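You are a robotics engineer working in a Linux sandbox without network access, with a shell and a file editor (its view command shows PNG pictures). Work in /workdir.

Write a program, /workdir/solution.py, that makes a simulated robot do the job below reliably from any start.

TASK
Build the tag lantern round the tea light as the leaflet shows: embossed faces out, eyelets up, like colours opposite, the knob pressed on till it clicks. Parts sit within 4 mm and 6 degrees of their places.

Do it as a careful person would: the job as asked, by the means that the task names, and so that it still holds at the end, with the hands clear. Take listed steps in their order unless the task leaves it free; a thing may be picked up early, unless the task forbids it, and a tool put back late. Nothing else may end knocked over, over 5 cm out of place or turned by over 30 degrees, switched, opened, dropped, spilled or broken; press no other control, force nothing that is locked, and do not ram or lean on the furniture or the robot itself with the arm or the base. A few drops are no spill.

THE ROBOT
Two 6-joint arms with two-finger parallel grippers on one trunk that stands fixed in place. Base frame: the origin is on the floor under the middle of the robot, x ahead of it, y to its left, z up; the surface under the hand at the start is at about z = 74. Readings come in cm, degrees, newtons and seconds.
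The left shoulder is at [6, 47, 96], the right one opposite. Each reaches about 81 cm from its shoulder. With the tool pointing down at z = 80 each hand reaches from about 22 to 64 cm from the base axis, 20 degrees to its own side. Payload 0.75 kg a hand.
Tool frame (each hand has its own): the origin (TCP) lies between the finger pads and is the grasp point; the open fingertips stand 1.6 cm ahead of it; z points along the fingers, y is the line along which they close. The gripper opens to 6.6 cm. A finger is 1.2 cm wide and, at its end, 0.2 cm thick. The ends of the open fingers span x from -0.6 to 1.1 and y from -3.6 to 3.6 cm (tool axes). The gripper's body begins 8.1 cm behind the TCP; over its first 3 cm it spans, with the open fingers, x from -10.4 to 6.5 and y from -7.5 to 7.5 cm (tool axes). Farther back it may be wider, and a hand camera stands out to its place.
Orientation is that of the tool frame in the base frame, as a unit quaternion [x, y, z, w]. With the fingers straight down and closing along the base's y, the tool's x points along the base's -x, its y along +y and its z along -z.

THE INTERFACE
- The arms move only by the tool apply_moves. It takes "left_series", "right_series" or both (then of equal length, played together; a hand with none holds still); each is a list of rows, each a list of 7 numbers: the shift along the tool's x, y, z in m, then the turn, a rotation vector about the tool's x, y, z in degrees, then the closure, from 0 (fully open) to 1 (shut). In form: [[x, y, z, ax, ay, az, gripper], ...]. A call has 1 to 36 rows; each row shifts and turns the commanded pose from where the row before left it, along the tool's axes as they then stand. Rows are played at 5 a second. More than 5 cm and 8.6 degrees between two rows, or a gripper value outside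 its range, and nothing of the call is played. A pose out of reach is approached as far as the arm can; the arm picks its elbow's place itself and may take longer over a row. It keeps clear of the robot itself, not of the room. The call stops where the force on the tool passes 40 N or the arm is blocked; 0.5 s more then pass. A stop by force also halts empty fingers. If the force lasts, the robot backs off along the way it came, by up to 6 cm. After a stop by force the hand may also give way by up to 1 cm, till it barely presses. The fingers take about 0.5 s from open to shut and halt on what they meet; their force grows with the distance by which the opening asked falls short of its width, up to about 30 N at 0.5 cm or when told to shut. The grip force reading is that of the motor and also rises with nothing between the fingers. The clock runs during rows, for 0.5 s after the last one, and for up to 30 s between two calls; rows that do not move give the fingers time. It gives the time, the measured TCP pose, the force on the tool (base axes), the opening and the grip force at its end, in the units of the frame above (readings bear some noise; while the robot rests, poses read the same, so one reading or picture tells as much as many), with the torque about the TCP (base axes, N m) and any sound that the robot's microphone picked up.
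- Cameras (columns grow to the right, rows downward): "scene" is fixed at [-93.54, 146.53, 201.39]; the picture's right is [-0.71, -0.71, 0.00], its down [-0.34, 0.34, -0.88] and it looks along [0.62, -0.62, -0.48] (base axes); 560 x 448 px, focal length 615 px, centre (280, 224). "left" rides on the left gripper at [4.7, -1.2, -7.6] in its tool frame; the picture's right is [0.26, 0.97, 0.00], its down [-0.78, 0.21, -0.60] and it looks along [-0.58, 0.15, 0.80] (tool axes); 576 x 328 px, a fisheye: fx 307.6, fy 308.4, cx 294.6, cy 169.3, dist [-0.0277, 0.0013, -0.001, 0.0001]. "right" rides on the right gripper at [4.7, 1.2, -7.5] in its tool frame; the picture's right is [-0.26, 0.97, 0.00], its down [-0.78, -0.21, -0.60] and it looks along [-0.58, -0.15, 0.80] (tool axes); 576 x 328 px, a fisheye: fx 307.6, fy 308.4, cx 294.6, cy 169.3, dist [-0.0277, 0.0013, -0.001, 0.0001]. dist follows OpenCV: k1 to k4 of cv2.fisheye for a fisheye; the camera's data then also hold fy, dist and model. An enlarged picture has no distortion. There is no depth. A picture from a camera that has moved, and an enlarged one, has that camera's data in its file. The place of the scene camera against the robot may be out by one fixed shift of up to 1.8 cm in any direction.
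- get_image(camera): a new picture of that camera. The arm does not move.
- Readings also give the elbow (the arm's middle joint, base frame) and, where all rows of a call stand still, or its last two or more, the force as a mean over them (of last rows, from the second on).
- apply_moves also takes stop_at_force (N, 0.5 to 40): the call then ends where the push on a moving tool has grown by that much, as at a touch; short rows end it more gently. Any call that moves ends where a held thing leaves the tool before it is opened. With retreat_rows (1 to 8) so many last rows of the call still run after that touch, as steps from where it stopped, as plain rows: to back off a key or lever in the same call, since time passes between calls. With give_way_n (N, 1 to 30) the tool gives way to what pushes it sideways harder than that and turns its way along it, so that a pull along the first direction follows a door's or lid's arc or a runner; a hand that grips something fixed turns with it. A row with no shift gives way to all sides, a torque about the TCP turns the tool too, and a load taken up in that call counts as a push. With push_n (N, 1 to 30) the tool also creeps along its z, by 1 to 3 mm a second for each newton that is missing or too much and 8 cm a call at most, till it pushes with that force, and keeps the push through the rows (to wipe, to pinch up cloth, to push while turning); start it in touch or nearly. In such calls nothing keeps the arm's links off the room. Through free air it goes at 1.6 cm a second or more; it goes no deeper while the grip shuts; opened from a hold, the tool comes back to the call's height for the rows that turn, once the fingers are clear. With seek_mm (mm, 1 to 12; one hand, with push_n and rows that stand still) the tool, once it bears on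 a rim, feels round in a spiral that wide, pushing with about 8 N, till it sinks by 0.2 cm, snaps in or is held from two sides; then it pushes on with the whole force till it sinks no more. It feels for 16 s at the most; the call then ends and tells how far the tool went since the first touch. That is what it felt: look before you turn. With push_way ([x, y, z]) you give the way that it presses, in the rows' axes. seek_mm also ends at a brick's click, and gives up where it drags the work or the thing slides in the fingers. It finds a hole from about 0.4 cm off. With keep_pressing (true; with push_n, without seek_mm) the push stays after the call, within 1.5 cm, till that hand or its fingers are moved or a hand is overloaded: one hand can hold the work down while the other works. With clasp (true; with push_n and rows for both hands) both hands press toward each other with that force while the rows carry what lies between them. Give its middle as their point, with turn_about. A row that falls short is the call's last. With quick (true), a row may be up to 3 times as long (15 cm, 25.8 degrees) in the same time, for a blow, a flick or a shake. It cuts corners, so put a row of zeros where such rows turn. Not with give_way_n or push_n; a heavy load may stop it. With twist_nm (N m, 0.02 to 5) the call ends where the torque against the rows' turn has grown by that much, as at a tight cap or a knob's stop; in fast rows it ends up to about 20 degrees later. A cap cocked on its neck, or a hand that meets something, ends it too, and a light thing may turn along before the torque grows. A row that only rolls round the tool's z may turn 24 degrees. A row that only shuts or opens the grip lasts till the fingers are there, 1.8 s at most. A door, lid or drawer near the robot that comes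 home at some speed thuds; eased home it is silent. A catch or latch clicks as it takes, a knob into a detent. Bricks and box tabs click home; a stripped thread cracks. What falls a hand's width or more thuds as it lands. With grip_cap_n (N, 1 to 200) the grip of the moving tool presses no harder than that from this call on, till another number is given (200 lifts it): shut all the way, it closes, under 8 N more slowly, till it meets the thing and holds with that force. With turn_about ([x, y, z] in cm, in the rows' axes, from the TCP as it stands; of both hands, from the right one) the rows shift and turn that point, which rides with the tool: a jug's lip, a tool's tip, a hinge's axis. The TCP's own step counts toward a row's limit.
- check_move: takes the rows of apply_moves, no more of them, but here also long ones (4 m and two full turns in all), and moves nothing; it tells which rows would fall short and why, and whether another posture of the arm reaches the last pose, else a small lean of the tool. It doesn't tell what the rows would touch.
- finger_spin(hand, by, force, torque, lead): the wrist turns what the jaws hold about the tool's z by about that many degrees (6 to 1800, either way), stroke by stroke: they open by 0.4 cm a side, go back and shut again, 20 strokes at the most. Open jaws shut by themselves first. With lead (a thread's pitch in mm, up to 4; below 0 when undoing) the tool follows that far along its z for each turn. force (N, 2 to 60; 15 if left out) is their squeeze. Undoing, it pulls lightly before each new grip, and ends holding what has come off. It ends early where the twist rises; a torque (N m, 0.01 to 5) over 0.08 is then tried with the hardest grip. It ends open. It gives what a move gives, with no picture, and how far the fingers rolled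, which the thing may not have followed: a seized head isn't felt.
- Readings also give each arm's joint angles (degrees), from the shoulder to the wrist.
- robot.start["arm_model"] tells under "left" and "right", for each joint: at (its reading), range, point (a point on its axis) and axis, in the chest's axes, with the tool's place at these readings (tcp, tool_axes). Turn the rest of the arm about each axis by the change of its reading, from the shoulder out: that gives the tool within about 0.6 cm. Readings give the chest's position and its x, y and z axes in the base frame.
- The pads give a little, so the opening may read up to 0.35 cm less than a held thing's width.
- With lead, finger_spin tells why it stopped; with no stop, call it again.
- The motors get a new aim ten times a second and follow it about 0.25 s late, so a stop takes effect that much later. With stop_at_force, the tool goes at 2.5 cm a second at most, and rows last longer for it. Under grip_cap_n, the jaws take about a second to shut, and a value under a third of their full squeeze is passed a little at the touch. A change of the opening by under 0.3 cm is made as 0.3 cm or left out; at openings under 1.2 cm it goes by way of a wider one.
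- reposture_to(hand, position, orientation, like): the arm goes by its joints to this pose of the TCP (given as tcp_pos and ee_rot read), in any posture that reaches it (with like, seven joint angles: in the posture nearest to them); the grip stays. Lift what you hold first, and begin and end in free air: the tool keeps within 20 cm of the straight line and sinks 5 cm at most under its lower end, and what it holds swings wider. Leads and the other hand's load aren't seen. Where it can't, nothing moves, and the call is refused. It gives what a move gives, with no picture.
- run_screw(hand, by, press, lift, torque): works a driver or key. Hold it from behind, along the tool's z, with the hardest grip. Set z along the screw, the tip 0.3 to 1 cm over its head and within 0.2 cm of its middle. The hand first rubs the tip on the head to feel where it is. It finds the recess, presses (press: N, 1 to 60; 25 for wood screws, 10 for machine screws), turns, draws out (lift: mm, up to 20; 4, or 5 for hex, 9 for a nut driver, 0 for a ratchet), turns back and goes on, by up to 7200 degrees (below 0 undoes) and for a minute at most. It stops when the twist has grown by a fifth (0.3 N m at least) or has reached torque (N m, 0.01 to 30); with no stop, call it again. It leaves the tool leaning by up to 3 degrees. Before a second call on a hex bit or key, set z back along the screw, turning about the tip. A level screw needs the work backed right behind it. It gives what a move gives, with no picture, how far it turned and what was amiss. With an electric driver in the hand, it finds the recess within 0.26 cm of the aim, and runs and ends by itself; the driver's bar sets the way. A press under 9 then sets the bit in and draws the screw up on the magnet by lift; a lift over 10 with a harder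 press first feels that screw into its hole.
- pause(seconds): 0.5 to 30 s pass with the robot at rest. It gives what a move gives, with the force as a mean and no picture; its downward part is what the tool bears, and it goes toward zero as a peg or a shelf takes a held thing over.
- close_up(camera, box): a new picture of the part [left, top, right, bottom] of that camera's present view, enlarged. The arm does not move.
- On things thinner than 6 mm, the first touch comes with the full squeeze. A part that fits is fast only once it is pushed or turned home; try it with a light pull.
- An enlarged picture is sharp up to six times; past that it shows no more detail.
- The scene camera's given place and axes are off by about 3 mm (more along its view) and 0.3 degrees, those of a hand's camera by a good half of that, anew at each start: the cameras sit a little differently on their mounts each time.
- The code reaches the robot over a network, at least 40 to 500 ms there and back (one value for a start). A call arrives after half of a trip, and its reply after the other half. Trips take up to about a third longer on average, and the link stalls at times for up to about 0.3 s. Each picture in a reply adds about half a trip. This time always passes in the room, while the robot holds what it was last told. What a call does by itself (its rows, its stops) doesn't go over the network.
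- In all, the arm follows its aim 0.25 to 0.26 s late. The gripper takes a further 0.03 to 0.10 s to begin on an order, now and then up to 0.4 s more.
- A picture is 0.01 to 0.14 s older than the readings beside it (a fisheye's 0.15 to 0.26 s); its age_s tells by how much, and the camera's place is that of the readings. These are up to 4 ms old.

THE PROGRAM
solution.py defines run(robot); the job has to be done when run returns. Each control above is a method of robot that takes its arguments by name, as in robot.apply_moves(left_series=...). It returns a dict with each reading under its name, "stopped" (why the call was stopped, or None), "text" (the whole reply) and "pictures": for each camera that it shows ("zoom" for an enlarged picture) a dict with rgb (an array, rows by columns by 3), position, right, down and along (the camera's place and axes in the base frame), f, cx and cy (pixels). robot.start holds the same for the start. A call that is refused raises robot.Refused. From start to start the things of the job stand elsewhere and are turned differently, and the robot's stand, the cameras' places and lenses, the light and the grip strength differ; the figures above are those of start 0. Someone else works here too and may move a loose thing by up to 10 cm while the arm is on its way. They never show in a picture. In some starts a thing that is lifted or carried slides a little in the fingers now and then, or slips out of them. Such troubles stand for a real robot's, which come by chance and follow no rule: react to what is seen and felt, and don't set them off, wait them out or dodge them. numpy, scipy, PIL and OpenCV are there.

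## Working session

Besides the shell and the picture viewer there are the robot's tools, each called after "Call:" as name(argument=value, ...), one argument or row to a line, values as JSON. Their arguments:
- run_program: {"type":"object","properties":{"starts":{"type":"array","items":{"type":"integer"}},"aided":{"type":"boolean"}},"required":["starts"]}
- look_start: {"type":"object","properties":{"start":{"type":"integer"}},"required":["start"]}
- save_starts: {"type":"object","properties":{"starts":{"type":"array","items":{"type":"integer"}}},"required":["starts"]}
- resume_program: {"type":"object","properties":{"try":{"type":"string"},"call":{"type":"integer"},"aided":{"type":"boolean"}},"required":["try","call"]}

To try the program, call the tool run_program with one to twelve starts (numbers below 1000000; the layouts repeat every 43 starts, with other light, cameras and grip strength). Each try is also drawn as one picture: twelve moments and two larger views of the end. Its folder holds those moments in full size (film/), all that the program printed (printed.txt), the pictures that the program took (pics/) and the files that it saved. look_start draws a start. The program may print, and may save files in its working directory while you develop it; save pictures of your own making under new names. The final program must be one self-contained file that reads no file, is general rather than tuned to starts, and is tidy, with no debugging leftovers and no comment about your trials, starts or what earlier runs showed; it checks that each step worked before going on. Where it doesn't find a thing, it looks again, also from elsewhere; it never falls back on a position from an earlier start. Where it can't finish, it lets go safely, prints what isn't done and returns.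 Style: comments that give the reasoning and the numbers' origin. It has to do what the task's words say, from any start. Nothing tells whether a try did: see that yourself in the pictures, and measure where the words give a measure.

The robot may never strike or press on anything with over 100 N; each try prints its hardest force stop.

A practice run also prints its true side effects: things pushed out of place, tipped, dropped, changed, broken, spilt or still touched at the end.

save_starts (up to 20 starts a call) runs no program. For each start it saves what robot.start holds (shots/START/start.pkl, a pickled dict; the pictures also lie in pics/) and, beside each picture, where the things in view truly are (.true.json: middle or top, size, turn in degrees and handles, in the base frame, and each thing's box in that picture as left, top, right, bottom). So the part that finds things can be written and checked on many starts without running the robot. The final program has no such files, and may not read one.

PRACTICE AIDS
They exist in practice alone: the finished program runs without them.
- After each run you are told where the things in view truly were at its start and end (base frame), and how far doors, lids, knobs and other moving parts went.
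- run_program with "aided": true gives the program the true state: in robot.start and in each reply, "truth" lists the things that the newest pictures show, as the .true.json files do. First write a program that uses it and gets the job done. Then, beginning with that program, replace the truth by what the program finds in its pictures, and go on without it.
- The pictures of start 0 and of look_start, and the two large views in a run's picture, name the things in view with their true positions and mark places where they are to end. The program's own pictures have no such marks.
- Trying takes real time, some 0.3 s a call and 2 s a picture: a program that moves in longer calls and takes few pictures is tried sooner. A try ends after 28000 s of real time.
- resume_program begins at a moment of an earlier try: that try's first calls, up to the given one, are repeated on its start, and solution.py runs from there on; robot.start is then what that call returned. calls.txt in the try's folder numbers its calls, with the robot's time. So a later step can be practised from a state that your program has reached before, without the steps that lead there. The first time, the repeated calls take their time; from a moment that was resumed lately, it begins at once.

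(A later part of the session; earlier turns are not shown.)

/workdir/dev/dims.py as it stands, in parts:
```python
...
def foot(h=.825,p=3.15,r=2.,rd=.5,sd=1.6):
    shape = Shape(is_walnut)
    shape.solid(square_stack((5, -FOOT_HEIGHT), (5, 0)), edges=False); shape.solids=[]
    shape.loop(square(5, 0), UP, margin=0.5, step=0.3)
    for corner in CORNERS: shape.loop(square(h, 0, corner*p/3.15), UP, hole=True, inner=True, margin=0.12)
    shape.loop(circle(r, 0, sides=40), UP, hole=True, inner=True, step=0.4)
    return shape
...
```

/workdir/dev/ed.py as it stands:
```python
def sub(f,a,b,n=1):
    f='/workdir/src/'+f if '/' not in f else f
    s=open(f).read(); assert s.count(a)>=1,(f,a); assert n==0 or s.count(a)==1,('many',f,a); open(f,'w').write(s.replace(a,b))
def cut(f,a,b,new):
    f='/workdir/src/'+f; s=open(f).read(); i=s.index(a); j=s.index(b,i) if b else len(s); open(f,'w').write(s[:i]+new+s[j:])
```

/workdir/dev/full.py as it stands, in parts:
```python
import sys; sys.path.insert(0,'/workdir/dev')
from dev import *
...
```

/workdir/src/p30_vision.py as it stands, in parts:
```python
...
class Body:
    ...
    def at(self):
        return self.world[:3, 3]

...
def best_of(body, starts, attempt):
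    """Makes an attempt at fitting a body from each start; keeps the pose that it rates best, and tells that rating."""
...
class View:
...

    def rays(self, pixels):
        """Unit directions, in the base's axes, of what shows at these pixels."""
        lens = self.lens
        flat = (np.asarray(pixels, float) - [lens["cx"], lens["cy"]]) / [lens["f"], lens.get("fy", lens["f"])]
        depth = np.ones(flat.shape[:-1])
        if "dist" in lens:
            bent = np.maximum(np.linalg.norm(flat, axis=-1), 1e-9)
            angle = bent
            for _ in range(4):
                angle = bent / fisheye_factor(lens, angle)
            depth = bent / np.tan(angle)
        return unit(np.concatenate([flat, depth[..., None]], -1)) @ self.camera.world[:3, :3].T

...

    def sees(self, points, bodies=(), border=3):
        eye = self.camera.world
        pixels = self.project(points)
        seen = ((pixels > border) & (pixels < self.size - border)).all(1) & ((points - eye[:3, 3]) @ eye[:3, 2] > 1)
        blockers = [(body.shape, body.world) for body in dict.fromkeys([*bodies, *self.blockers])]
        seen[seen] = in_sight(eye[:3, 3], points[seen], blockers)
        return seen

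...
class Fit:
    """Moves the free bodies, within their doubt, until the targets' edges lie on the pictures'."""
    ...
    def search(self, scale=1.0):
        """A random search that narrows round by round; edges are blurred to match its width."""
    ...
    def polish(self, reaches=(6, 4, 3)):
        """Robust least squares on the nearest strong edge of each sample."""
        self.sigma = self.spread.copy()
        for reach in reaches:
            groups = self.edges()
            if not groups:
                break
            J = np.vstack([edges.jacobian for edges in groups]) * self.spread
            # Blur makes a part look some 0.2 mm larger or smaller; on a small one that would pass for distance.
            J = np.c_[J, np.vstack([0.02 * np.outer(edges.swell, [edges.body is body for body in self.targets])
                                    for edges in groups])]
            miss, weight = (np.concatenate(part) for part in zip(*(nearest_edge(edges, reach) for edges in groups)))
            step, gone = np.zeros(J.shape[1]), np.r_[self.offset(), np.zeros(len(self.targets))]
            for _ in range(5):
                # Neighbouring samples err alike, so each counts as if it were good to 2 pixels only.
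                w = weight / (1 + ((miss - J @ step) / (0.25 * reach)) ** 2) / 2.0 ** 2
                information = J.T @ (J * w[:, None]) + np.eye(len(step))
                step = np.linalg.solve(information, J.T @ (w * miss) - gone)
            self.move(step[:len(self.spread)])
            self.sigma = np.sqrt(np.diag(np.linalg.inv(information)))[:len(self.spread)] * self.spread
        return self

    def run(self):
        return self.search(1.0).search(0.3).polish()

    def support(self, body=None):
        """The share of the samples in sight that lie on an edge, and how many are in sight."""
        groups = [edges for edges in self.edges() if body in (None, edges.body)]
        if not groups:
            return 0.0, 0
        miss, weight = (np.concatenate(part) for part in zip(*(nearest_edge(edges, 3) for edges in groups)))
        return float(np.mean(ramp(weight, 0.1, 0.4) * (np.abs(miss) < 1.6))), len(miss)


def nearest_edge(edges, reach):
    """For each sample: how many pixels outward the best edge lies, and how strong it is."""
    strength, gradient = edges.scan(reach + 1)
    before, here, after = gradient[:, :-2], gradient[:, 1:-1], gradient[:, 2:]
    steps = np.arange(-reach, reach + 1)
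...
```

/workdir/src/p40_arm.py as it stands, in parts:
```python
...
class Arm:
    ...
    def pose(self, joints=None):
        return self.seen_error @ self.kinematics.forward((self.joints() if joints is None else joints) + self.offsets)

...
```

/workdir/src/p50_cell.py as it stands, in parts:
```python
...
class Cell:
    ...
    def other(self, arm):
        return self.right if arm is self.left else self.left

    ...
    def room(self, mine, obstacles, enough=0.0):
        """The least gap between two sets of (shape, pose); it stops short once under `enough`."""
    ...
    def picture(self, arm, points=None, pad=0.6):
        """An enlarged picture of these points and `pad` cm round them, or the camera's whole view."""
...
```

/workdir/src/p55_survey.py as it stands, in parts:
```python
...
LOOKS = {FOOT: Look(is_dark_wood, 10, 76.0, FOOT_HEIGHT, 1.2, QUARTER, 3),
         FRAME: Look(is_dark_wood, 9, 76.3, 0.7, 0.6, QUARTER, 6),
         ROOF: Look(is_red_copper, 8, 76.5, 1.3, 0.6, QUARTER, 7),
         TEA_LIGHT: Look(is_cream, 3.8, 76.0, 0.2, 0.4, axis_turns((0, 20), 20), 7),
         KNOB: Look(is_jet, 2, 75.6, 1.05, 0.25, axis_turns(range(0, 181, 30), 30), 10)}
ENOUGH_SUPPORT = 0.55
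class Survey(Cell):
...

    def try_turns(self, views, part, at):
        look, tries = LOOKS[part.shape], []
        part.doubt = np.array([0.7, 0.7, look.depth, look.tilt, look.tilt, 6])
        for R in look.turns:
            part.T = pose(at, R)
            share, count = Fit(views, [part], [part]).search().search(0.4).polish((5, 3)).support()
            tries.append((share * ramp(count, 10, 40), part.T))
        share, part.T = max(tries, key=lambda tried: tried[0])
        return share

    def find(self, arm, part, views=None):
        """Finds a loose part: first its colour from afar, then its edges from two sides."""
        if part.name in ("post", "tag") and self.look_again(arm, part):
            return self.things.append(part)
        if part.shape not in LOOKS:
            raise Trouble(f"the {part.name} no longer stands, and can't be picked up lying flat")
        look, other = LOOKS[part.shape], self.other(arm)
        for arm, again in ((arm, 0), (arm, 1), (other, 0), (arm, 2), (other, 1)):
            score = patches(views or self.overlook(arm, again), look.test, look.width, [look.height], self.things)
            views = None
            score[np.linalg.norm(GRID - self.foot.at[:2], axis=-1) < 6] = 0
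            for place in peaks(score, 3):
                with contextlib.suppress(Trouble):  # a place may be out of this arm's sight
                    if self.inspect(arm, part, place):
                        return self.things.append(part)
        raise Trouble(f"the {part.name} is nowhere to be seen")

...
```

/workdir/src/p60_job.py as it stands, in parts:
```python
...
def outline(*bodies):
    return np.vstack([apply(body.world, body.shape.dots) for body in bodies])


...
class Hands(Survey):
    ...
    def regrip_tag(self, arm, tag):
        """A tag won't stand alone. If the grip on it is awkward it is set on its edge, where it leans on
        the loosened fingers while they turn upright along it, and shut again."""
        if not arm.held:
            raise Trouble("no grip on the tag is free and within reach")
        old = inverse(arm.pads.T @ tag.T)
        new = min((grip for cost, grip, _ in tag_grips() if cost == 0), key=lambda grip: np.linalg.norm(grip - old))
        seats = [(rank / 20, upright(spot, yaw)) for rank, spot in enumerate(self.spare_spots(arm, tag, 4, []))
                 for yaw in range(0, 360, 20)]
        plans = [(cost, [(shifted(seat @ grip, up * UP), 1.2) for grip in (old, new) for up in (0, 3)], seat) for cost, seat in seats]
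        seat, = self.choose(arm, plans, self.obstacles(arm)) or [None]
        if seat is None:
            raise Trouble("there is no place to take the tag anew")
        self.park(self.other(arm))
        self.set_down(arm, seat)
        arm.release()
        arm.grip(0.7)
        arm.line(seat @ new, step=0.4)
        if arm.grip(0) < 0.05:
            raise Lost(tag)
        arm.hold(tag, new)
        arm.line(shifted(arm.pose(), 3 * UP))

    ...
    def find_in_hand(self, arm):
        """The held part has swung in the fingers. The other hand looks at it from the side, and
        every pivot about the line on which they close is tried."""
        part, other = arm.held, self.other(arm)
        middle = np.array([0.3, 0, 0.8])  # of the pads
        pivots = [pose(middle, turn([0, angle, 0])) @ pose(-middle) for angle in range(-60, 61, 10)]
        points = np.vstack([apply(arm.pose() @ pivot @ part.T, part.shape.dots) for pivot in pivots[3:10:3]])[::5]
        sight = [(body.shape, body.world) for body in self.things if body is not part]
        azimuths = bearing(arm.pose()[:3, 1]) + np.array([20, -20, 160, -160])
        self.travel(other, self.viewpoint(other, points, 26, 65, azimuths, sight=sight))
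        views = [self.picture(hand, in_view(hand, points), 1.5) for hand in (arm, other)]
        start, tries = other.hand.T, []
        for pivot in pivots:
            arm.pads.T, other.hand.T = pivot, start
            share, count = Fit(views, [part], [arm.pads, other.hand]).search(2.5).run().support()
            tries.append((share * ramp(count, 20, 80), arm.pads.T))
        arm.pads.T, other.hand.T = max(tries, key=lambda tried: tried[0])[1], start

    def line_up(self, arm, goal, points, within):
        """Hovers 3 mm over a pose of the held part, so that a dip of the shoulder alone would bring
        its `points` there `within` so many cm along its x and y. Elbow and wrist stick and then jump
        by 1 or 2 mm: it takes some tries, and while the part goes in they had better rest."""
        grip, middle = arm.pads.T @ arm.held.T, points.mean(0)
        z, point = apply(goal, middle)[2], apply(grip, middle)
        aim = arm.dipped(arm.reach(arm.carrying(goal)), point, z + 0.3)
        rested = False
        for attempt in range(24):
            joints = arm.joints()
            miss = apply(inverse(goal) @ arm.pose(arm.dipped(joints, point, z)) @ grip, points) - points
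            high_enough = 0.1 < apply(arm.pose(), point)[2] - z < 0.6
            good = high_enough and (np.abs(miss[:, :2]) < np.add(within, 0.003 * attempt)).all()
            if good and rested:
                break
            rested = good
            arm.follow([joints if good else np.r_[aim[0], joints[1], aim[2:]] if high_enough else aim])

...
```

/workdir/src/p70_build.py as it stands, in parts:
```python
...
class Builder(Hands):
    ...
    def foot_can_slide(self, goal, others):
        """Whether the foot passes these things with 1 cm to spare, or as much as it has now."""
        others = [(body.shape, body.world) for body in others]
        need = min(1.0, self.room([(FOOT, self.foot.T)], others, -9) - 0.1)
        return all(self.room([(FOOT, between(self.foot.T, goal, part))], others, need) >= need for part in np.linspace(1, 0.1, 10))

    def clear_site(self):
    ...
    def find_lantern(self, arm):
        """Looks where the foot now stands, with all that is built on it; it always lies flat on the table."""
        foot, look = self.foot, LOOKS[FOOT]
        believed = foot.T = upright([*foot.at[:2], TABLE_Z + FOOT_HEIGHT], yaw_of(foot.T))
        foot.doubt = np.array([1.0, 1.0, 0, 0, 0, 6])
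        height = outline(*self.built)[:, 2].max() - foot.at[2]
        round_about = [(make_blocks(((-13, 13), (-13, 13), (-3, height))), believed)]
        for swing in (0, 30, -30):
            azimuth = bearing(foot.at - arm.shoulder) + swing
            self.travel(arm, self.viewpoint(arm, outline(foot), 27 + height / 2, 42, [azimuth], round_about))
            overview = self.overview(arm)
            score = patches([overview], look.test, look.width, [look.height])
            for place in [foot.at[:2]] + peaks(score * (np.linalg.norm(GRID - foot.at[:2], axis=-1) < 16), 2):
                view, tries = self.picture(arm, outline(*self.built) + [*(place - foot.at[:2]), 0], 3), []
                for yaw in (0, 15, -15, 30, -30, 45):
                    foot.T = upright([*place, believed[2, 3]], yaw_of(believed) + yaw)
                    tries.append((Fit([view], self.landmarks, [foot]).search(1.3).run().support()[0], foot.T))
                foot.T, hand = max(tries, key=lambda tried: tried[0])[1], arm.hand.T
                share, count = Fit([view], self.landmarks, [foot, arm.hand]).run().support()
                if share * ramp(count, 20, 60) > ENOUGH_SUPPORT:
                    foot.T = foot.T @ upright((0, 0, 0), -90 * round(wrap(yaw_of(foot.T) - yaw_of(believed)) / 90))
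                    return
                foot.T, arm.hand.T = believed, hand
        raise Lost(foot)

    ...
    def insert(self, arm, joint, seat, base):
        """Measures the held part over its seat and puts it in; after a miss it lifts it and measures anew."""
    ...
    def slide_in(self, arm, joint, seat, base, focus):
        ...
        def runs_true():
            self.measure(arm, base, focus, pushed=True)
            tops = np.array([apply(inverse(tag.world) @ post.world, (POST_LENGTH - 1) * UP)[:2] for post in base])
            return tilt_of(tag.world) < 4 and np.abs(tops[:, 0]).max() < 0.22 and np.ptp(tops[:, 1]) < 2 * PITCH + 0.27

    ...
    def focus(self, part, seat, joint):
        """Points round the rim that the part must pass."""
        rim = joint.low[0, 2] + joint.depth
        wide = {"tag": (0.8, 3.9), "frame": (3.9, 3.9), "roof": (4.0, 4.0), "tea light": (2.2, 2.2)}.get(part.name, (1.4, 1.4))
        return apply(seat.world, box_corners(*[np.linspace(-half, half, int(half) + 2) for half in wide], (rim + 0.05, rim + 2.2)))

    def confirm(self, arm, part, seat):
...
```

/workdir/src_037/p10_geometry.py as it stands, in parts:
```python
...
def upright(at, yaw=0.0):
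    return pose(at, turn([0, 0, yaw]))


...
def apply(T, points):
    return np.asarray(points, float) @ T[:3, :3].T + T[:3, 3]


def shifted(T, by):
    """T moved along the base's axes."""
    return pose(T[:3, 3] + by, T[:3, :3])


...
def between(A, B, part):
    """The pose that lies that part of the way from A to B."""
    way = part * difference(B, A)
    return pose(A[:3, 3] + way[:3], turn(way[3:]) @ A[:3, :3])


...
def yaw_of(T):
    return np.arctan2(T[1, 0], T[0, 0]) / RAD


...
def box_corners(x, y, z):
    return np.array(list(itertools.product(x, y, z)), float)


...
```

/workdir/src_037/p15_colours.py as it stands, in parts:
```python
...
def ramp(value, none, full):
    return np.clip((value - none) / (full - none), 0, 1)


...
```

```bash
cd /workdir && cp -r src src_040 && grep -n "rays\|on_plane\|sigma" src/*.py dev/dev.py dev/load.py | grep -v "^src/p30" ; awk 'length>125{print FILENAME": "FNR": "length}' src/*.py | wc -l; awk 'length>130{print FILENAME": "FNR": "length}' src/*.py; cat dev/ed.py; cat dev/load.py | head -50; python -m pyflakes --version 2>/dev/null
```

```text
9
src/p60_job.py: 266: 134
src/p70_build.py: 82: 131
src/p70_build.py: 419: 131
def sub(f,a,b,n=1):
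    f='/workdir/src/'+f if '/' not in f else f
    s=open(f).read(); assert s.count(a)>=1,(f,a); assert n==0 or s.count(a)==1,('many',f,a); open(f,'w').write(s.replace(a,b))
def cut(f,a,b,new):
    f='/workdir/src/'+f; s=open(f).read(); i=s.index(a); j=s.index(b,i) if b else len(s); open(f,'w').write(s[:i]+new+s[j:])
import glob,pickle,sys,time
for _f in sorted(glob.glob('/workdir/src/p*.py')): exec(compile(open(_f).read(),_f,'exec'))
np.set_printoptions(precision=2,suppress=True,linewidth=170)
def overlay(view,bodies,gamma=.7,hand=False):
    im=(np.clip(view.rgb[:,:,::-1]/255,0,1)**gamma*255).astype('u1').copy()
    for b in bodies:
        e=Edges(view,b,bodies,[],most=600)
        if not e.count: continue
        m,w=nearest_edge(e,3)
        for u,mm,ww in zip(e.pixels,m,w):
            col=(0,255,0) if abs(mm)<1.6 and ww>.25 else (0,0,255)
            cv2.circle(im,(int((u[0]-.5)*16),int((u[1]-.5)*16)),13,col,-1,cv2.LINE_AA,4)
    if hand:
        for b in view.blockers:
            for c in (b.shape.corners[:32],b.shape.corners[32:64]) if len(b.shape.corners)>100 and b.name in('left','right') else ():
                P=apply(b.world,c); H=ConvexHull(c)
                S=np.vstack([P[s[i]]+np.linspace(0,1,30)[:,None]*(P[s[(i+1)%3]]-P[s[i]]) for s in H.simplices for i in range(3)])
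                S=S[(S-view.camera.at)@view.camera.world[:3,2]>.3]
                for u in view.project(S):
                    if abs(u).max()<2000: cv2.circle(im,(int(u[0]),int(u[1])),1,(255,255,0),-1)
    return im
def sheet(ims,cols=3,sc=1.,out='/tmp/a.png',names=None):
    ims=[cv2.resize(i,None,fx=sc,fy=sc,interpolation=cv2.INTER_AREA if sc<1 else cv2.INTER_CUBIC) if sc!=1 else i for i in ims]
    h=max(i.shape[0] for i in ims); w=max(i.shape[1] for i in ims); rows=(len(ims)+cols-1)//cols
    M=np.zeros((rows*h,cols*w,3),np.uint8)
    for k,i in enumerate(ims):
        r,c=divmod(k,cols); M[r*h:r*h+i.shape[0],c*w:c*w+i.shape[1]]=i
        cv2.putText(M,str(names[k] if names else k),(c*w+3,r*h+13),0,0.45,(0,255,255),1)
    cv2.imwrite(out,M)
def campose(p): return pose(p['position'],np.array([p['right'],p['down'],p['along']]).T)
```

```bash
cd /workdir/dev && cat > /tmp/e1.py <<'EOF'
import sys; sys.path.insert(0,'/workdir/dev')
from ed import *
cut('p30_vision.py','    def rays(self, pixels):','    def sees(self, points','')
sub('p30_vision.py','        self.sigma = self.spread.copy()\n','')
sub('p30_vision.py','            self.sigma = np.sqrt(np.diag(np.linalg.inv(information)))[:len(self.spread)] * self.spread\n','')
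sub('p30_vision.py','''        return float(np.mean(ramp(weight, 0.1, 0.4) * (np.abs(miss) < 1.6))), len(miss)
''','''        return float(np.mean(ramp(weight, 0.1, 0.4) * (np.abs(miss) < 1.6))), len(miss)

    def merit(self, few, enough):
        """That share, marked down when less than `enough` samples are in sight: `few` may fit by chance."""
        share, count = self.support()
        return share * ramp(count, few, enough)
''')
cut('p55_survey.py','    def try_turns(self','    def find(self, arm, part','''    def try_turns(self, views, part, at):
        look = LOOKS[part.shape]
        part.doubt = np.array([0.7, 0.7, look.depth, look.tilt, look.tilt, 6])
        return best_of(part, [pose(at, R) for R in look.turns],
                       lambda: Fit(views, [part], [part]).search().search(0.4).polish((5, 3)).merit(10, 40))

''')
cut('p70_build.py','                view, tries = self.picture(arm, outline(*self.built)','                    foot.T = foot.T @ upright((0, 0, 0), -90','''                view, hand = self.picture(arm, outline(*self.built) + [*(place - foot.at[:2]), 0], 3), arm.hand.T
                starts = [upright([*place, believed[2, 3]], yaw_of(believed) + yaw) for yaw in (0, 15, -15, 30, -30, 45)]
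                best_of(foot, starts, lambda: Fit([view], self.landmarks, [foot]).search(1.3).run().support()[0])
                if Fit([view], self.landmarks, [foot, arm.hand]).run().merit(20, 60) > ENOUGH_SUPPORT:
''')
cut('p60_job.py','        start, tries = other.hand.T, []\n        for pivot in pivots:','    def line_up(self','''        start = other.hand.T

        def attempt():
            merit = Fit(views, [part], [arm.pads, other.hand]).search(2.5).run().merit(20, 80)
            other.hand.T = start
            return merit

        best_of(arm.pads, pivots, attempt)

''')
sub('p70_build.py','2 * PITCH + 0.27','2 * PITCH + 0.31')
sub('p60_job.py','''        plans = [(cost, [(shifted(seat @ grip, up * UP), 1.2) for grip in (old, new) for up in (0, 3)], seat) for cost, seat in seats]
''','''        plans = [(cost, [(shifted(seat @ grip, up * UP), 1.2) for grip in (old, new) for up in (0, 3)], seat)
                 for cost, seat in seats]
''')
sub('p70_build.py','''        return all(self.room([(FOOT, between(self.foot.T, goal, part))], others, need) >= need for part in np.linspace(1, 0.1, 10))
''','''        way = [between(self.foot.T, goal, part) for part in np.linspace(1, 0.1, 10)]
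        return all(self.room([(FOOT, T)], others, need) >= need for T in way)
''')
sub('p70_build.py','''        return apply(seat.world, box_corners(*[np.linspace(-half, half, int(half) + 2) for half in wide], (rim + 0.05, rim + 2.2)))
''','''        x, y = (np.linspace(-half, half, int(half) + 2) for half in wide)
        return apply(seat.world, box_corners(x, y, (rim + 0.05, rim + 2.2)))
''')
EOF
python /tmp/e1.py && python -c "import dev" && rm -f log.txt moves.txt; grep -n "fisheye_factor" ../src/*.py; awk 'length>122{print FILENAME": "FNR": "length}' ../src/*.py; cd ..; cp dev/full.py solution.py
```

```text
../src/p30_vision.py:88:def fisheye_factor(lens, angle):
../src/p30_vision.py:97:        scale = angle * fisheye_factor(lens, np.minimum(angle, 1.6)) / radius
../src/p20_shapes.py: 218: 127
../src/p40_arm.py: 117: 127
../src/p50_cell.py: 79: 123
../src/p50_cell.py: 132: 125
../src/p55_survey.py: 187: 124
../src/p60_job.py: 114: 128
../src/p60_job.py: 186: 127
../src/p60_job.py: 229: 124
../src/p60_job.py: 349: 123
../src/p60_job.py: 400: 123
../src/p70_build.py: 171: 128
../src/p70_build.py: 309: 124
../src/p70_build.py: 322: 125
../src/p70_build.py: 416: 127
```

Call:
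run_program(
  starts=[114,201,50,216,218,221,224,227,230,233,236,239],
  aided=true,
)

```text
start 114: the program ran to its end; ended at 1231 s after 772 calls; force stops 0; side effects: none; picture: runs/041_start114/film.png
truly, at the start (base frame, cm): lantern foot middle [48.1, 2.8, 75.1], turned 140.0 degrees; battery tea light middle [44.3, 21.6, 76.6], turned -73.0 degrees; grooved post middle [53.5, 35.5, 81.5], turned -90.0 degrees; grooved post middle [53.5, 29.5, 81.5], turned -90.0 degrees; grooved post middle [53.5, 23.5, 81.5], turned -90.0 degrees; grooved post middle [53.5, 17.5, 81.5], turned -90.0 degrees; pink pierced tag middle [46.2, -20.8, 80.2], turned -79.0 degrees; teal pierced tag middle [48.2, -31.6, 80.2], turned -79.0 degrees; pink pierced tag middle [54.1, -30.5, 80.2], turned -79.0 degrees; teal pierced tag middle [52.1, -19.6, 80.2], turned -79.0 degrees; lantern top frame middle [42.6, 32.1, 76.1], turned 59.0 degrees; copper roof middle [35.7, -14.6, 77.4], turned 137.0 degrees; roof knob middle [49.9, -38.5, 75.9], turned -44.0 degrees; lantern post board middle [45.0, 26.5, 75.1], turned -90.0 degrees; lantern tag board middle [43.2, -26.9, 75.5], turned -79.0 degrees
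truly, at the end (base frame, cm): lantern foot middle [35.2, -6.7, 75.1], turned 99.0 degrees; grooved post middle [31.7, -4.0, 81.3], turned -81.0 degrees; grooved post middle [37.9, -3.0, 81.3], turned -171.0 degrees; grooved post middle [32.6, -10.3, 81.3], turned -172.0 degrees; grooved post middle [38.9, -9.3, 81.3], turned -171.0 degrees; teal pierced tag middle [35.8, -9.7, 81.6], turned 9.0 degrees; pink pierced tag middle [32.2, -7.2, 81.6], turned -82.0 degrees; teal pierced tag middle [34.8, -3.5, 81.6], turned -172.0 degrees; lantern top frame middle [35.3, -6.7, 87.7], turned -81.0 degrees; copper roof middle [35.3, -6.7, 90.0], turned 99.0 degrees; roof knob middle [35.4, -6.7, 92.9], turned -3.0 degrees; lantern post board middle [44.8, 26.5, 75.1], turned -90.0 degrees; lantern tag board middle [43.1, -26.9, 75.5], turned -79.0 degrees
tea light: the tea light isn't where it should be; trying again
tea light: the tea light isn't where it should be; trying again
post: the right arm was held up on its way (it would have met the other arm or a joint's limit); trying again

start 201: the program ran to its end; ended at 1291 s after 768 calls; force stops 0; side effects: none; picture: runs/041_start201/film.png
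truly, at the start (base frame, cm): lantern foot middle [39.1, -8.3, 75.1], turned -149.0 degrees; battery tea light middle [44.4, 2.9, 76.6], turned 143.0 degrees; grooved post middle [55.0, 25.2, 81.5], turned -85.0 degrees; grooved post middle [55.6, 19.2, 81.5], turned -85.0 degrees; grooved post middle [56.1, 13.2, 81.5], turned -85.0 degrees; grooved post middle [56.6, 7.3, 81.5], turned -85.0 degrees; pink pierced tag middle [47.4, -31.3, 80.2], turned -87.0 degrees; teal pierced tag middle [48.1, -42.2, 80.2], turned -87.0 degrees; pink pierced tag middle [54.1, -41.9, 80.2], turned -87.0 degrees; teal pierced tag middle [53.4, -30.9, 80.2], turned -87.0 degrees; lantern top frame middle [41.1, 26.8, 75.8], turned 16.0 degrees; copper roof middle [32.4, -26.5, 77.5], turned -178.0 degrees; roof knob middle [38.4, -52.9, 75.1], turned 154.0 degrees; lantern tag board middle [43.8, -37.0, 75.5], turned -87.0 degrees; inking leaflet middle [68.1, 81.0, 85.3], turned -90.0 degrees
truly, at the end (base frame, cm): lantern foot middle [34.9, -6.2, 75.1], turned -171.0 degrees; battery tea light middle [34.9, -6.3, 77.5], turned 112.0 degrees; grooved post middle [31.3, -3.6, 81.3], turned -171.0 degrees; grooved post middle [37.6, -2.6, 81.3], turned -171.0 degrees; grooved post middle [32.3, -9.9, 81.3], turned -171.0 degrees; grooved post middle [38.6, -8.9, 81.3], turned -171.0 degrees; pink pierced tag middle [35.4, -9.3, 81.6], turned 9.0 degrees; pink pierced tag middle [34.5, -3.1, 81.6], turned -171.0 degrees; teal pierced tag middle [31.8, -6.7, 81.6], turned -81.0 degrees; lantern top frame middle [34.9, -6.2, 87.7], turned 99.0 degrees; copper roof middle [34.9, -6.3, 90.0], turned -81.0 degrees; roof knob middle [34.9, -6.3, 92.9], turned 133.0 degrees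; lantern tag board middle [43.7, -37.0, 75.5], turned -87.0 degrees; lantern post board middle [46.9, 15.7, 75.1], turned -85.0 degrees

start 50: the program ran to its end; ended at 1210 s after 728 calls; force stops 0; side effects: none; picture: runs/041_start50/film.png
truly, at the start (base frame, cm): lantern foot middle [34.9, -2.2, 75.1], turned 35.0 degrees; battery tea light middle [47.2, 12.2, 76.3], turned -179.0 degrees; grooved post middle [48.5, 35.5, 81.5], turned -90.0 degrees; grooved post middle [48.5, 29.5, 81.5], turned -90.0 degrees; grooved post middle [48.5, 23.5, 81.5], turned -90.0 degrees; grooved post middle [48.5, 17.5, 81.5], turned -90.0 degrees; pink pierced tag middle [42.7, -21.2, 80.2], turned -86.0 degrees; teal pierced tag middle [43.4, -32.2, 80.2], turned -86.0 degrees; pink pierced tag middle [49.4, -31.8, 80.2], turned -86.0 degrees; teal pierced tag middle [48.7, -20.8, 80.2], turned -86.0 degrees; lantern top frame middle [41.2, 39.7, 75.5], turned 94.0 degrees; copper roof middle [33.6, -16.3, 77.5], turned 112.0 degrees; roof knob middle [35.1, -29.4, 75.9], turned 141.0 degrees; lantern tag board middle [39.1, -27.0, 75.5], turned -86.0 degrees; lantern post board middle [40.0, 26.5, 75.1], turned -90.0 degrees; lantern leaflet middle [71.4, -2.6, 87.3], turned -76.0 degrees
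truly, at the end (base frame, cm): lantern foot middle [34.1, -6.3, 75.1], turned 10.0 degrees; grooved post middle [30.4, -3.7, 81.3], turned 10.0 degrees; grooved post middle [36.7, -2.6, 81.3], turned -170.0 degrees; grooved post middle [31.6, -9.9, 81.3], turned -170.0 degrees; grooved post middle [37.8, -8.8, 81.3], turned -170.0 degrees; teal pierced tag middle [34.7, -9.4, 81.6], turned 10.0 degrees; pink pierced tag middle [31.0, -6.8, 81.6], turned -80.0 degrees; teal pierced tag middle [33.6, -3.1, 81.6], turned -170.0 degrees; lantern top frame middle [34.2, -6.3, 87.7], turned -80.0 degrees; copper roof middle [34.2, -6.3, 90.0], turned -170.0 degrees; roof knob middle [34.2, -6.3, 92.9], turned 123.0 degrees; lantern post board middle [39.6, 26.6, 75.1], turned -90.0 degrees; lantern tag board middle [38.9, -27.0, 75.5], turned -86.0 degrees

start 216: the program ran to its end; ended at 1214 s after 757 calls; force stops 0; side effects: none; picture: runs/041_start216/film.png
truly, at the start (base frame, cm): lantern foot middle [50.5, 1.0, 75.1], turned -37.0 degrees; battery tea light middle [51.9, 12.1, 76.3], turned 124.0 degrees; grooved post middle [63.2, 34.3, 81.5], turned -96.0 degrees; grooved post middle [62.6, 28.4, 81.5], turned -96.0 degrees; grooved post middle [62.0, 22.4, 81.5], turned -96.0 degrees; grooved post middle [61.5, 16.4, 81.5], turned -96.0 degrees; pink pierced tag middle [54.0, -23.0, 80.2], turned -90.0 degrees; teal pierced tag middle [54.0, -34.0, 80.2], turned -90.0 degrees; pink pierced tag middle [60.0, -34.0, 80.2], turned -90.0 degrees; teal pierced tag middle [60.0, -23.0, 80.2], turned -90.0 degrees; lantern top frame middle [48.7, 34.2, 76.1], turned 45.0 degrees; copper roof middle [47.6, -16.9, 77.5], turned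 -84.0 degrees; roof knob middle [47.5, -43.1, 75.1], turned 136.0 degrees; lantern tag board middle [50.0, -28.5, 75.5], turned -90.0 degrees
truly, at the end (base frame, cm): lantern foot middle [37.3, -6.4, 75.1], turned -80.0 degrees; grooved post middle [33.6, -3.9, 81.3], turned -170.0 degrees; grooved post middle [39.8, -2.7, 81.3], turned -170.0 degrees; grooved post middle [34.7, -10.1, 81.3], turned -170.0 degrees; grooved post middle [41.0, -9.0, 81.3], turned -170.0 degrees; teal pierced tag middle [37.8, -9.5, 81.6], turned 10.0 degrees; pink pierced tag middle [34.2, -7.0, 81.6], turned -79.0 degrees; teal pierced tag middle [36.8, -3.3, 81.6], turned -170.0 degrees; lantern top frame middle [37.3, -6.4, 87.7], turned -79.0 degrees; copper roof middle [37.3, -6.5, 90.0], turned -79.0 degrees; roof knob middle [37.3, -6.5, 92.9], turned -125.0 degrees; lantern tag board middle [49.9, -28.5, 75.5], turned -90.0 degrees; lantern post board middle [53.6, 26.2, 75.1], turned -96.0 degrees

start 218: the program ran to its end; ended at 1071 s after 661 calls; force stops 0; side effects: none; picture: runs/041_start218/film.png
truly, at the start (base frame, cm): lantern foot middle [49.8, -6.7, 75.1], turned 95.0 degrees; battery tea light middle [48.3, 18.5, 76.6], turned 117.0 degrees; grooved post middle [54.1, 34.1, 81.5], turned -76.0 degrees; grooved post middle [55.5, 28.3, 81.5], turned -76.0 degrees; grooved post middle [56.9, 22.5, 81.5], turned -76.0 degrees; grooved post middle [58.3, 16.6, 81.5], turned -76.0 degrees; pink pierced tag middle [48.8, -22.1, 80.2], turned -88.0 degrees; teal pierced tag middle [49.2, -33.1, 80.2], turned -88.0 degrees; pink pierced tag middle [55.2, -32.9, 80.2], turned -88.0 degrees; teal pierced tag middle [54.8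, -21.9, 80.2], turned -88.0 degrees; lantern top frame middle [38.5, 35.4, 75.4], turned -70.0 degrees; copper roof middle [30.8, -33.3, 77.2], turned -139.0 degrees; roof knob middle [40.9, -31.8, 75.9], turned -100.0 degrees; lantern tag board middle [45.0, -27.7, 75.5], turned -88.0 degrees; lantern post board middle [48.0, 23.4, 75.1], turned -76.0 degrees
truly, at the end (base frame, cm): lantern foot middle [35.1, -5.6, 75.1], turned 101.0 degrees; grooved post middle [31.4, -3.1, 81.3], turned -169.0 degrees; grooved post middle [37.6, -1.9, 81.3], turned -169.0 degrees; grooved post middle [32.6, -9.3, 81.3], turned -169.0 degrees; grooved post middle [38.8, -8.1, 81.3], turned -169.0 degrees; teal pierced tag middle [35.7, -8.7, 81.6], turned 11.0 degrees; pink pierced tag middle [32.0, -6.1, 81.6], turned -79.0 degrees; teal pierced tag middle [34.5, -2.5, 81.6], turned -169.0 degrees; lantern top frame middle [35.1, -5.6, 87.7], turned 11.0 degrees; copper roof middle [35.2, -5.6, 90.0], turned -79.0 degrees; roof knob middle [35.2, -5.6, 92.9], turned -33.0 degrees; lantern tag board middle [44.8, -27.7, 75.5], turned -88.0 degrees; lantern post board middle [47.7, 23.2, 75.1], turned -77.0 degrees

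start 221: the program ran to its end; ended at 1296 s after 888 calls; force stops 0; side effects: none; picture: runs/041_start221/film.png
truly, at the start (base frame, cm): lantern foot middle [44.2, -3.4, 75.1], turned -58.0 degrees; battery tea light middle [39.1, 11.1, 76.6], turned 27.0 degrees; grooved post middle [53.5, 30.5, 81.5], turned -90.0 degrees; grooved post middle [53.5, 24.5, 81.5], turned -90.0 degrees; grooved post middle [53.5, 18.5, 81.5], turned -90.0 degrees; grooved post middle [53.5, 12.5, 81.5], turned -90.0 degrees; pink pierced tag middle [47.4, -24.8, 80.2], turned -87.0 degrees; teal pierced tag middle [47.9, -35.8, 80.2], turned -87.0 degrees; pink pierced tag middle [53.9, -35.5, 80.2], turned -87.0 degrees; teal pierced tag middle [53.4, -24.5, 80.2], turned -87.0 degrees; lantern top frame middle [44.8, 25.7, 76.0], turned -20.0 degrees; copper roof middle [37.2, -26.3, 77.6], turned -87.0 degrees; roof knob middle [51.8, -47.2, 75.1], turned -139.0 degrees; lantern post board middle [45.0, 21.5, 75.1], turned -90.0 degrees; lantern tag board middle [43.7, -30.5, 75.5], turned -87.0 degrees
truly, at the end (base frame, cm): lantern foot middle [35.8, -5.7, 75.1], turned -79.0 degrees; grooved post middle [32.1, -3.2, 81.3], turned -169.0 degrees; grooved post middle [38.3, -2.0, 81.3], turned -169.0 degrees; grooved post middle [33.3, -9.4, 81.3], turned -169.0 degrees; grooved post middle [39.5, -8.2, 81.3], turned -169.0 degrees; teal pierced tag middle [36.5, -8.8, 81.6], turned 11.0 degrees; pink pierced tag middle [32.7, -6.3, 81.6], turned -79.0 degrees; lantern top frame middle [35.8, -5.7, 87.7], turned 11.0 degrees; copper roof middle [35.8, -5.8, 90.0], turned 11.0 degrees; roof knob middle [35.8, -5.8, 92.9], turned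 175.0 degrees; lantern tag board middle [43.2, -30.6, 75.5], turned -87.0 degrees; lantern post board middle [44.7, 21.4, 75.1], turned -90.0 degrees
foot: the foot isn't where it should be; looking again

start 224: the program ran to its end; ended at 1207 s after 737 calls; force stops 0; side effects: none; picture: runs/041_start224/film.png
truly, at the start (base frame, cm): lantern foot middle [51.5, -1.2, 75.1], turned -68.0 degrees; battery tea light middle [59.3, 32.2, 76.3], turned -37.0 degrees; grooved post middle [53.5, 35.5, 81.5], turned -90.0 degrees; grooved post middle [53.5, 29.5, 81.5], turned -90.0 degrees; grooved post middle [53.5, 23.5, 81.5], turned -90.0 degrees; grooved post middle [53.5, 17.5, 81.5], turned -90.0 degrees; pink pierced tag middle [49.0, -23.0, 80.2], turned -90.0 degrees; teal pierced tag middle [49.0, -34.0, 80.2], turned -90.0 degrees; pink pierced tag middle [55.0, -34.0, 80.2], turned -90.0 degrees; teal pierced tag middle [55.0, -23.0, 80.2], turned -90.0 degrees; lantern top frame middle [43.4, 38.0, 75.8], turned 144.0 degrees; copper roof middle [35.0, -16.7, 77.4], turned -156.0 degrees; roof knob middle [43.6, -29.7, 75.9], turned 143.0 degrees; lantern tag board middle [45.0, -28.5, 75.5], turned -90.0 degrees; lantern post board middle [45.0, 26.5, 75.1], turned -90.0 degrees
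truly, at the end (base frame, cm): lantern foot middle [34.9, -5.3, 75.1], turned -80.0 degrees; battery tea light middle [34.9, -5.4, 77.5], turned 10.0 degrees; grooved post middle [38.6, -7.9, 81.3], turned -80.0 degrees; grooved post middle [31.2, -2.8, 81.3], turned -170.0 degrees; grooved post middle [37.4, -1.6, 81.3], turned -170.0 degrees; grooved post middle [32.3, -9.0, 81.3], turned -170.0 degrees; pink pierced tag middle [38.0, -4.7, 81.6], turned 101.0 degrees; teal pierced tag middle [35.4, -8.5, 81.6], turned 10.0 degrees; pink pierced tag middle [31.8, -5.9, 81.6], turned -79.0 degrees; teal pierced tag middle [34.4, -2.2, 81.6], turned -170.0 degrees; lantern top frame middle [34.9, -5.4, 87.7], turned 100.0 degrees; copper roof middle [35.0, -5.4, 90.0], turned -170.0 degrees; roof knob middle [35.0, -5.4, 92.9], turned -150.0 degrees; lantern tag board middle [44.9, -28.5, 75.5], turned -90.0 degrees; lantern post board middle [44.6, 26.5, 75.1], turned -90.0 degrees

start 227: the program ran to its end; ended at 1239 s after 887 calls; force stops 0; side effects: none; picture: runs/041_start227/film.png
truly, at the start (base frame, cm): lantern foot middle [43.4, -0.3, 75.1], turned 150.0 degrees; battery tea light middle [54.1, 40.7, 76.3], turned 133.0 degrees; grooved post middle [53.5, 35.5, 81.5], turned -90.0 degrees; grooved post middle [53.5, 29.5, 81.5], turned -90.0 degrees; grooved post middle [53.5, 23.5, 81.5], turned -90.0 degrees; grooved post middle [53.5, 17.5, 81.5], turned -90.0 degrees; pink pierced tag middle [48.3, -20.1, 80.2], turned -85.0 degrees; teal pierced tag middle [49.1, -31.1, 80.2], turned -85.0 degrees; pink pierced tag middle [55.1, -30.6, 80.2], turned -85.0 degrees; teal pierced tag middle [54.2, -19.6,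 80.2], turned -85.0 degrees; lantern top frame middle [42.4, 36.7, 75.8], turned 17.0 degrees; copper roof middle [32.0, -22.0, 77.4], turned -107.0 degrees; roof knob middle [46.3, -35.7, 75.9], turned 43.0 degrees; lantern tag board middle [44.7, -25.9, 75.5], turned -85.0 degrees; lantern post board middle [45.0, 26.5, 75.1], turned -90.0 degrees
truly, at the end (base frame, cm): lantern foot middle [34.9, -5.9, 75.1], turned -172.0 degrees; battery tea light middle [34.9, -6.0, 77.5], turned -172.0 degrees; grooved post middle [31.4, -3.3, 81.3], turned -172.0 degrees; grooved post middle [37.6, -2.4, 81.3], turned -172.0 degrees; grooved post middle [32.3, -9.5, 81.3], turned -172.0 degrees; grooved post middle [38.6, -8.6, 81.3], turned -172.0 degrees; teal pierced tag middle [35.5, -9.1, 81.6], turned 8.0 degrees; pink pierced tag middle [31.8, -6.4, 81.6], turned -82.0 degrees; teal pierced tag middle [34.5, -2.8, 81.6], turned -171.0 degrees; lantern top frame middle [35.0, -6.0, 87.7], turned 8.0 degrees; copper roof middle [35.1, -6.0, 90.0], turned -82.0 degrees; roof knob middle [35.1, -6.0, 92.9], turned 107.0 degrees; lantern post board middle [44.6, 26.2, 75.1], turned -90.0 degrees; lantern tag board middle [44.1, -26.0, 75.5], turned -86.0 degrees

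start 230: the program ran to its end; ended at 1309 s after 699 calls; force stops 0; side effects: none; picture: runs/041_start230/film.png
truly, at the start (base frame, cm): lantern foot middle [42.8, -1.9, 75.1], turned 110.0 degrees; battery tea light middle [47.7, 21.7, 76.6], turned 59.0 degrees; grooved post middle [55.4, 34.9, 81.5], turned -90.0 degrees; grooved post middle [55.4, 28.9, 81.5], turned -90.0 degrees; grooved post middle [55.4, 22.9, 81.5], turned -90.0 degrees; grooved post middle [55.4, 16.9, 81.5], turned -90.0 degrees; pink pierced tag middle [49.2, -22.9, 80.2], turned -90.0 degrees; teal pierced tag middle [49.2, -33.9, 80.2], turned -90.0 degrees; pink pierced tag middle [55.2, -33.9, 80.2], turned -90.0 degrees; teal pierced tag middle [55.2, -22.9, 80.2], turned -90.0 degrees; lantern top frame middle [46.9, 34.0, 76.0], turned 142.0 degrees; copper roof middle [30.8, -25.9, 77.1], turned -52.0 degrees; roof knob middle [46.2, -35.1, 75.9], turned -63.0 degrees; lantern tag board middle [45.2, -28.5, 75.5], turned -90.0 degrees; lantern post board middle [46.9, 25.9, 75.1], turned -90.0 degrees
truly, at the end (base frame, cm): lantern foot middle [35.3, -6.4, 75.1], turned 100.0 degrees; grooved post middle [31.6, -3.8, 81.3], turned -170.0 degrees; grooved post middle [37.8, -2.7, 81.3], turned -170.0 degrees; grooved post middle [32.7, -10.1, 81.3], turned -170.0 degrees; grooved post middle [38.9, -9.0, 81.3], turned -170.0 degrees; teal pierced tag middle [35.9, -9.6, 81.6], turned 10.0 degrees; pink pierced tag middle [32.2, -6.9, 81.6], turned -80.0 degrees; teal pierced tag middle [34.8, -3.2, 81.6], turned -170.0 degrees; lantern top frame middle [35.3, -6.4, 87.7], turned 100.0 degrees; copper roof middle [35.4, -6.4, 90.0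], turned -80.0 degrees; roof knob middle [35.4, -6.4, 92.9], turned -24.0 degrees; lantern tag board middle [44.9, -28.5, 75.5], turned -90.0 degrees; lantern post board middle [46.5, 25.8, 75.1], turned -90.0 degrees

start 233: the program ran to its end; ended at 1172 s after 736 calls; force stops 0; side effects: none; picture: runs/041_start233/film.png
truly, at the start (base frame, cm): lantern foot middle [46.9, 0.3, 75.1], turned 99.0 degrees; battery tea light middle [58.4, 35.3, 76.3], turned -61.0 degrees; grooved post middle [57.3, 30.1, 81.5], turned -103.0 degrees; grooved post middle [56.0, 24.3, 81.5], turned -103.0 degrees; grooved post middle [54.6, 18.4, 81.5], turned -103.0 degrees; grooved post middle [53.2, 12.6, 81.5], turned -103.0 degrees; pink pierced tag middle [48.5, -22.1, 80.2], turned -82.0 degrees; teal pierced tag middle [50.0, -33.0, 80.2], turned -82.0 degrees; pink pierced tag middle [55.9, -32.2, 80.2], turned -82.0 degrees; teal pierced tag middle [54.5, -21.3, 80.2], turned -82.0 degrees; lantern top frame middle [41.1, 28.4, 75.8], turned -35.0 degrees; copper roof middle [35.9, -41.8, 77.4], turned 94.0 degrees; roof knob middle [42.3, -35.2, 75.9], turned 56.0 degrees; lantern post board middle [47.0, 23.3, 75.1], turned -103.0 degrees; lantern tag board middle [45.3, -28.1, 75.5], turned -82.0 degrees
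truly, at the end (base frame, cm): lantern foot middle [35.2, -5.7, 75.1], turned 100.0 degrees; battery tea light middle [35.3, -5.7, 77.5], turned -122.0 degrees; grooved post middle [31.6, -3.1, 81.3], turned -170.0 degrees; grooved post middle [37.7, -2.0, 81.3], turned -170.0 degrees; grooved post middle [32.6, -9.3, 81.3], turned -170.0 degrees; grooved post middle [38.9, -8.2, 81.3], turned -170.0 degrees; teal pierced tag middle [35.8, -8.8, 81.6], turned 11.0 degrees; pink pierced tag middle [32.1, -6.3, 81.6], turned -80.0 degrees; teal pierced tag middle [34.7, -2.6, 81.6], turned -170.0 degrees; lantern top frame middle [35.2, -5.7, 87.7], turned -170.0 degrees; copper roof middle [35.3, -5.8, 90.0], turned -170.0 degrees; roof knob middle [35.3, -5.8, 92.9], turned 126.0 degrees; lantern tag board middle [45.1, -28.2, 75.5], turned -83.0 degrees; lantern post board middle [46.7, 23.2, 75.1], turned -103.0 degrees

start 236: the program ran to its end; ended at 277 s after 126 calls; force stops 0; side effects: none; picture: runs/041_start236/film.png
truly, at the start (base frame, cm): lantern foot middle [45.7, -6.9, 75.1], turned 159.0 degrees; battery tea light middle [45.9, 23.6, 76.6], turned -82.0 degrees; grooved post middle [54.9, 34.9, 81.5], turned -86.0 degrees; grooved post middle [55.3, 28.9, 81.5], turned -86.0 degrees; grooved post middle [55.7, 23.0, 81.5], turned -86.0 degrees; grooved post middle [56.2, 17.0, 81.5], turned -86.0 degrees; pink pierced tag middle [49.0, -23.0, 80.2], turned -90.0 degrees; teal pierced tag middle [49.0, -34.0, 80.2], turned -90.0 degrees; pink pierced tag middle [55.0, -34.0, 80.2], turned -90.0 degrees; teal pierced tag middle [55.0, -23.0, 80.2], turned -90.0 degrees; lantern top frame middle [40.6, 34.8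, 76.1], turned -21.0 degrees; copper roof middle [31.6, -42.8, 77.1], turned 80.0 degrees; roof knob middle [39.7, -30.8, 75.9], turned -98.0 degrees; lantern tag board middle [45.0, -28.5, 75.5], turned -90.0 degrees; lantern post board middle [47.1, 25.3, 75.1], turned -86.0 degrees; lantern leaflet middle [74.1, 6.7, 87.3], turned -88.0 degrees
truly, at the end (base frame, cm): lantern foot middle [45.7, -6.9, 75.1], turned 159.0 degrees; battery tea light middle [45.9, 23.6, 76.6], turned -82.0 degrees; grooved post middle [54.9, 34.9, 81.5], turned -86.0 degrees; grooved post middle [55.3, 28.9, 81.5], turned -86.0 degrees; grooved post middle [55.7, 23.0, 81.5], turned -86.0 degrees; grooved post middle [56.2, 17.0, 81.5], turned -86.0 degrees; pink pierced tag middle [49.0, -23.0, 80.2], turned -90.0 degrees; teal pierced tag middle [49.0, -34.0, 80.2], turned -90.0 degrees; pink pierced tag middle [55.0, -34.0, 80.2], turned -90.0 degrees; teal pierced tag middle [55.0, -23.0, 80.2], turned -90.0 degrees; lantern top frame middle [40.6, 34.8, 76.1], turned -21.0 degrees; copper roof middle [31.6, -42.8, 77.1], turned 80.0 degrees; roof knob middle [39.7, -30.8, 75.9], turned -98.0 degrees; lantern tag board middle [45.0, -28.5, 75.5], turned -90.0 degrees; lantern leaflet middle [74.1, 6.7, 87.3], turned -88.0 degrees; lantern post board middle [47.1, 25.3, 75.1], turned -86.0 degrees

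start 239: the program ran to its end; ended at 1152 s after 785 calls; force stops 0; side effects: none; picture: runs/041_start239/film.png
truly, at the start (base frame, cm): lantern foot middle [53.0, -3.6, 75.1], turned -58.0 degrees; battery tea light middle [44.2, 11.2, 76.6], turned -148.0 degrees; grooved post middle [61.0, 29.2, 81.5], turned -85.0 degrees; grooved post middle [61.5, 23.2, 81.5], turned -85.0 degrees; grooved post middle [62.0, 17.2, 81.5], turned -85.0 degrees; grooved post middle [62.5, 11.3, 81.5], turned -85.0 degrees; pink pierced tag middle [51.9, -27.6, 80.2], turned -76.0 degrees; teal pierced tag middle [54.6, -38.3, 80.2], turned -76.0 degrees; pink pierced tag middle [60.4, -36.8, 80.2], turned -76.0 degrees; teal pierced tag middle [57.8, -26.1, 80.2], turned -76.0 degrees; lantern top frame middle [50.5, 26.7, 76.1], turned -103.0 degrees; copper roof middle [37.3, -25.4, 77.5], turned 131.0 degrees; roof knob middle [47.8, -37.8, 75.9], turned 166.0 degrees; lantern tag board middle [49.4, -33.9, 75.5], turned -76.0 degrees; lantern post board middle [53.3, 19.5, 75.1], turned -85.0 degrees
truly, at the end (base frame, cm): lantern foot middle [36.4, -7.1, 75.1], turned -79.0 degrees; grooved post middle [32.7, -4.6, 81.3], turned -169.0 degrees; grooved post middle [38.9, -3.4, 81.3], turned -169.0 degrees; grooved post middle [33.8, -10.9, 81.3], turned -169.0 degrees; grooved post middle [40.1, -9.7, 81.3], turned -169.0 degrees; pink pierced tag middle [33.3, -7.7, 81.6], turned -79.0 degrees; teal pierced tag middle [37.0, -10.3, 81.6], turned 11.0 degrees; pink pierced tag middle [39.5, -6.5, 81.6], turned 101.0 degrees; teal pierced tag middle [35.8, -4.1, 81.6], turned -169.0 degrees; lantern top frame middle [36.4, -7.2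, 87.7], turned 101.0 degrees; copper roof middle [36.5, -7.2, 90.0], turned 101.0 degrees; roof knob middle [36.5, -7.2, 92.9], turned 180.0 degrees; lantern tag board middle [49.3, -33.9, 75.5], turned -76.0 degrees; lantern post board middle [52.9, 19.5, 75.1], turned -85.0 degrees
```

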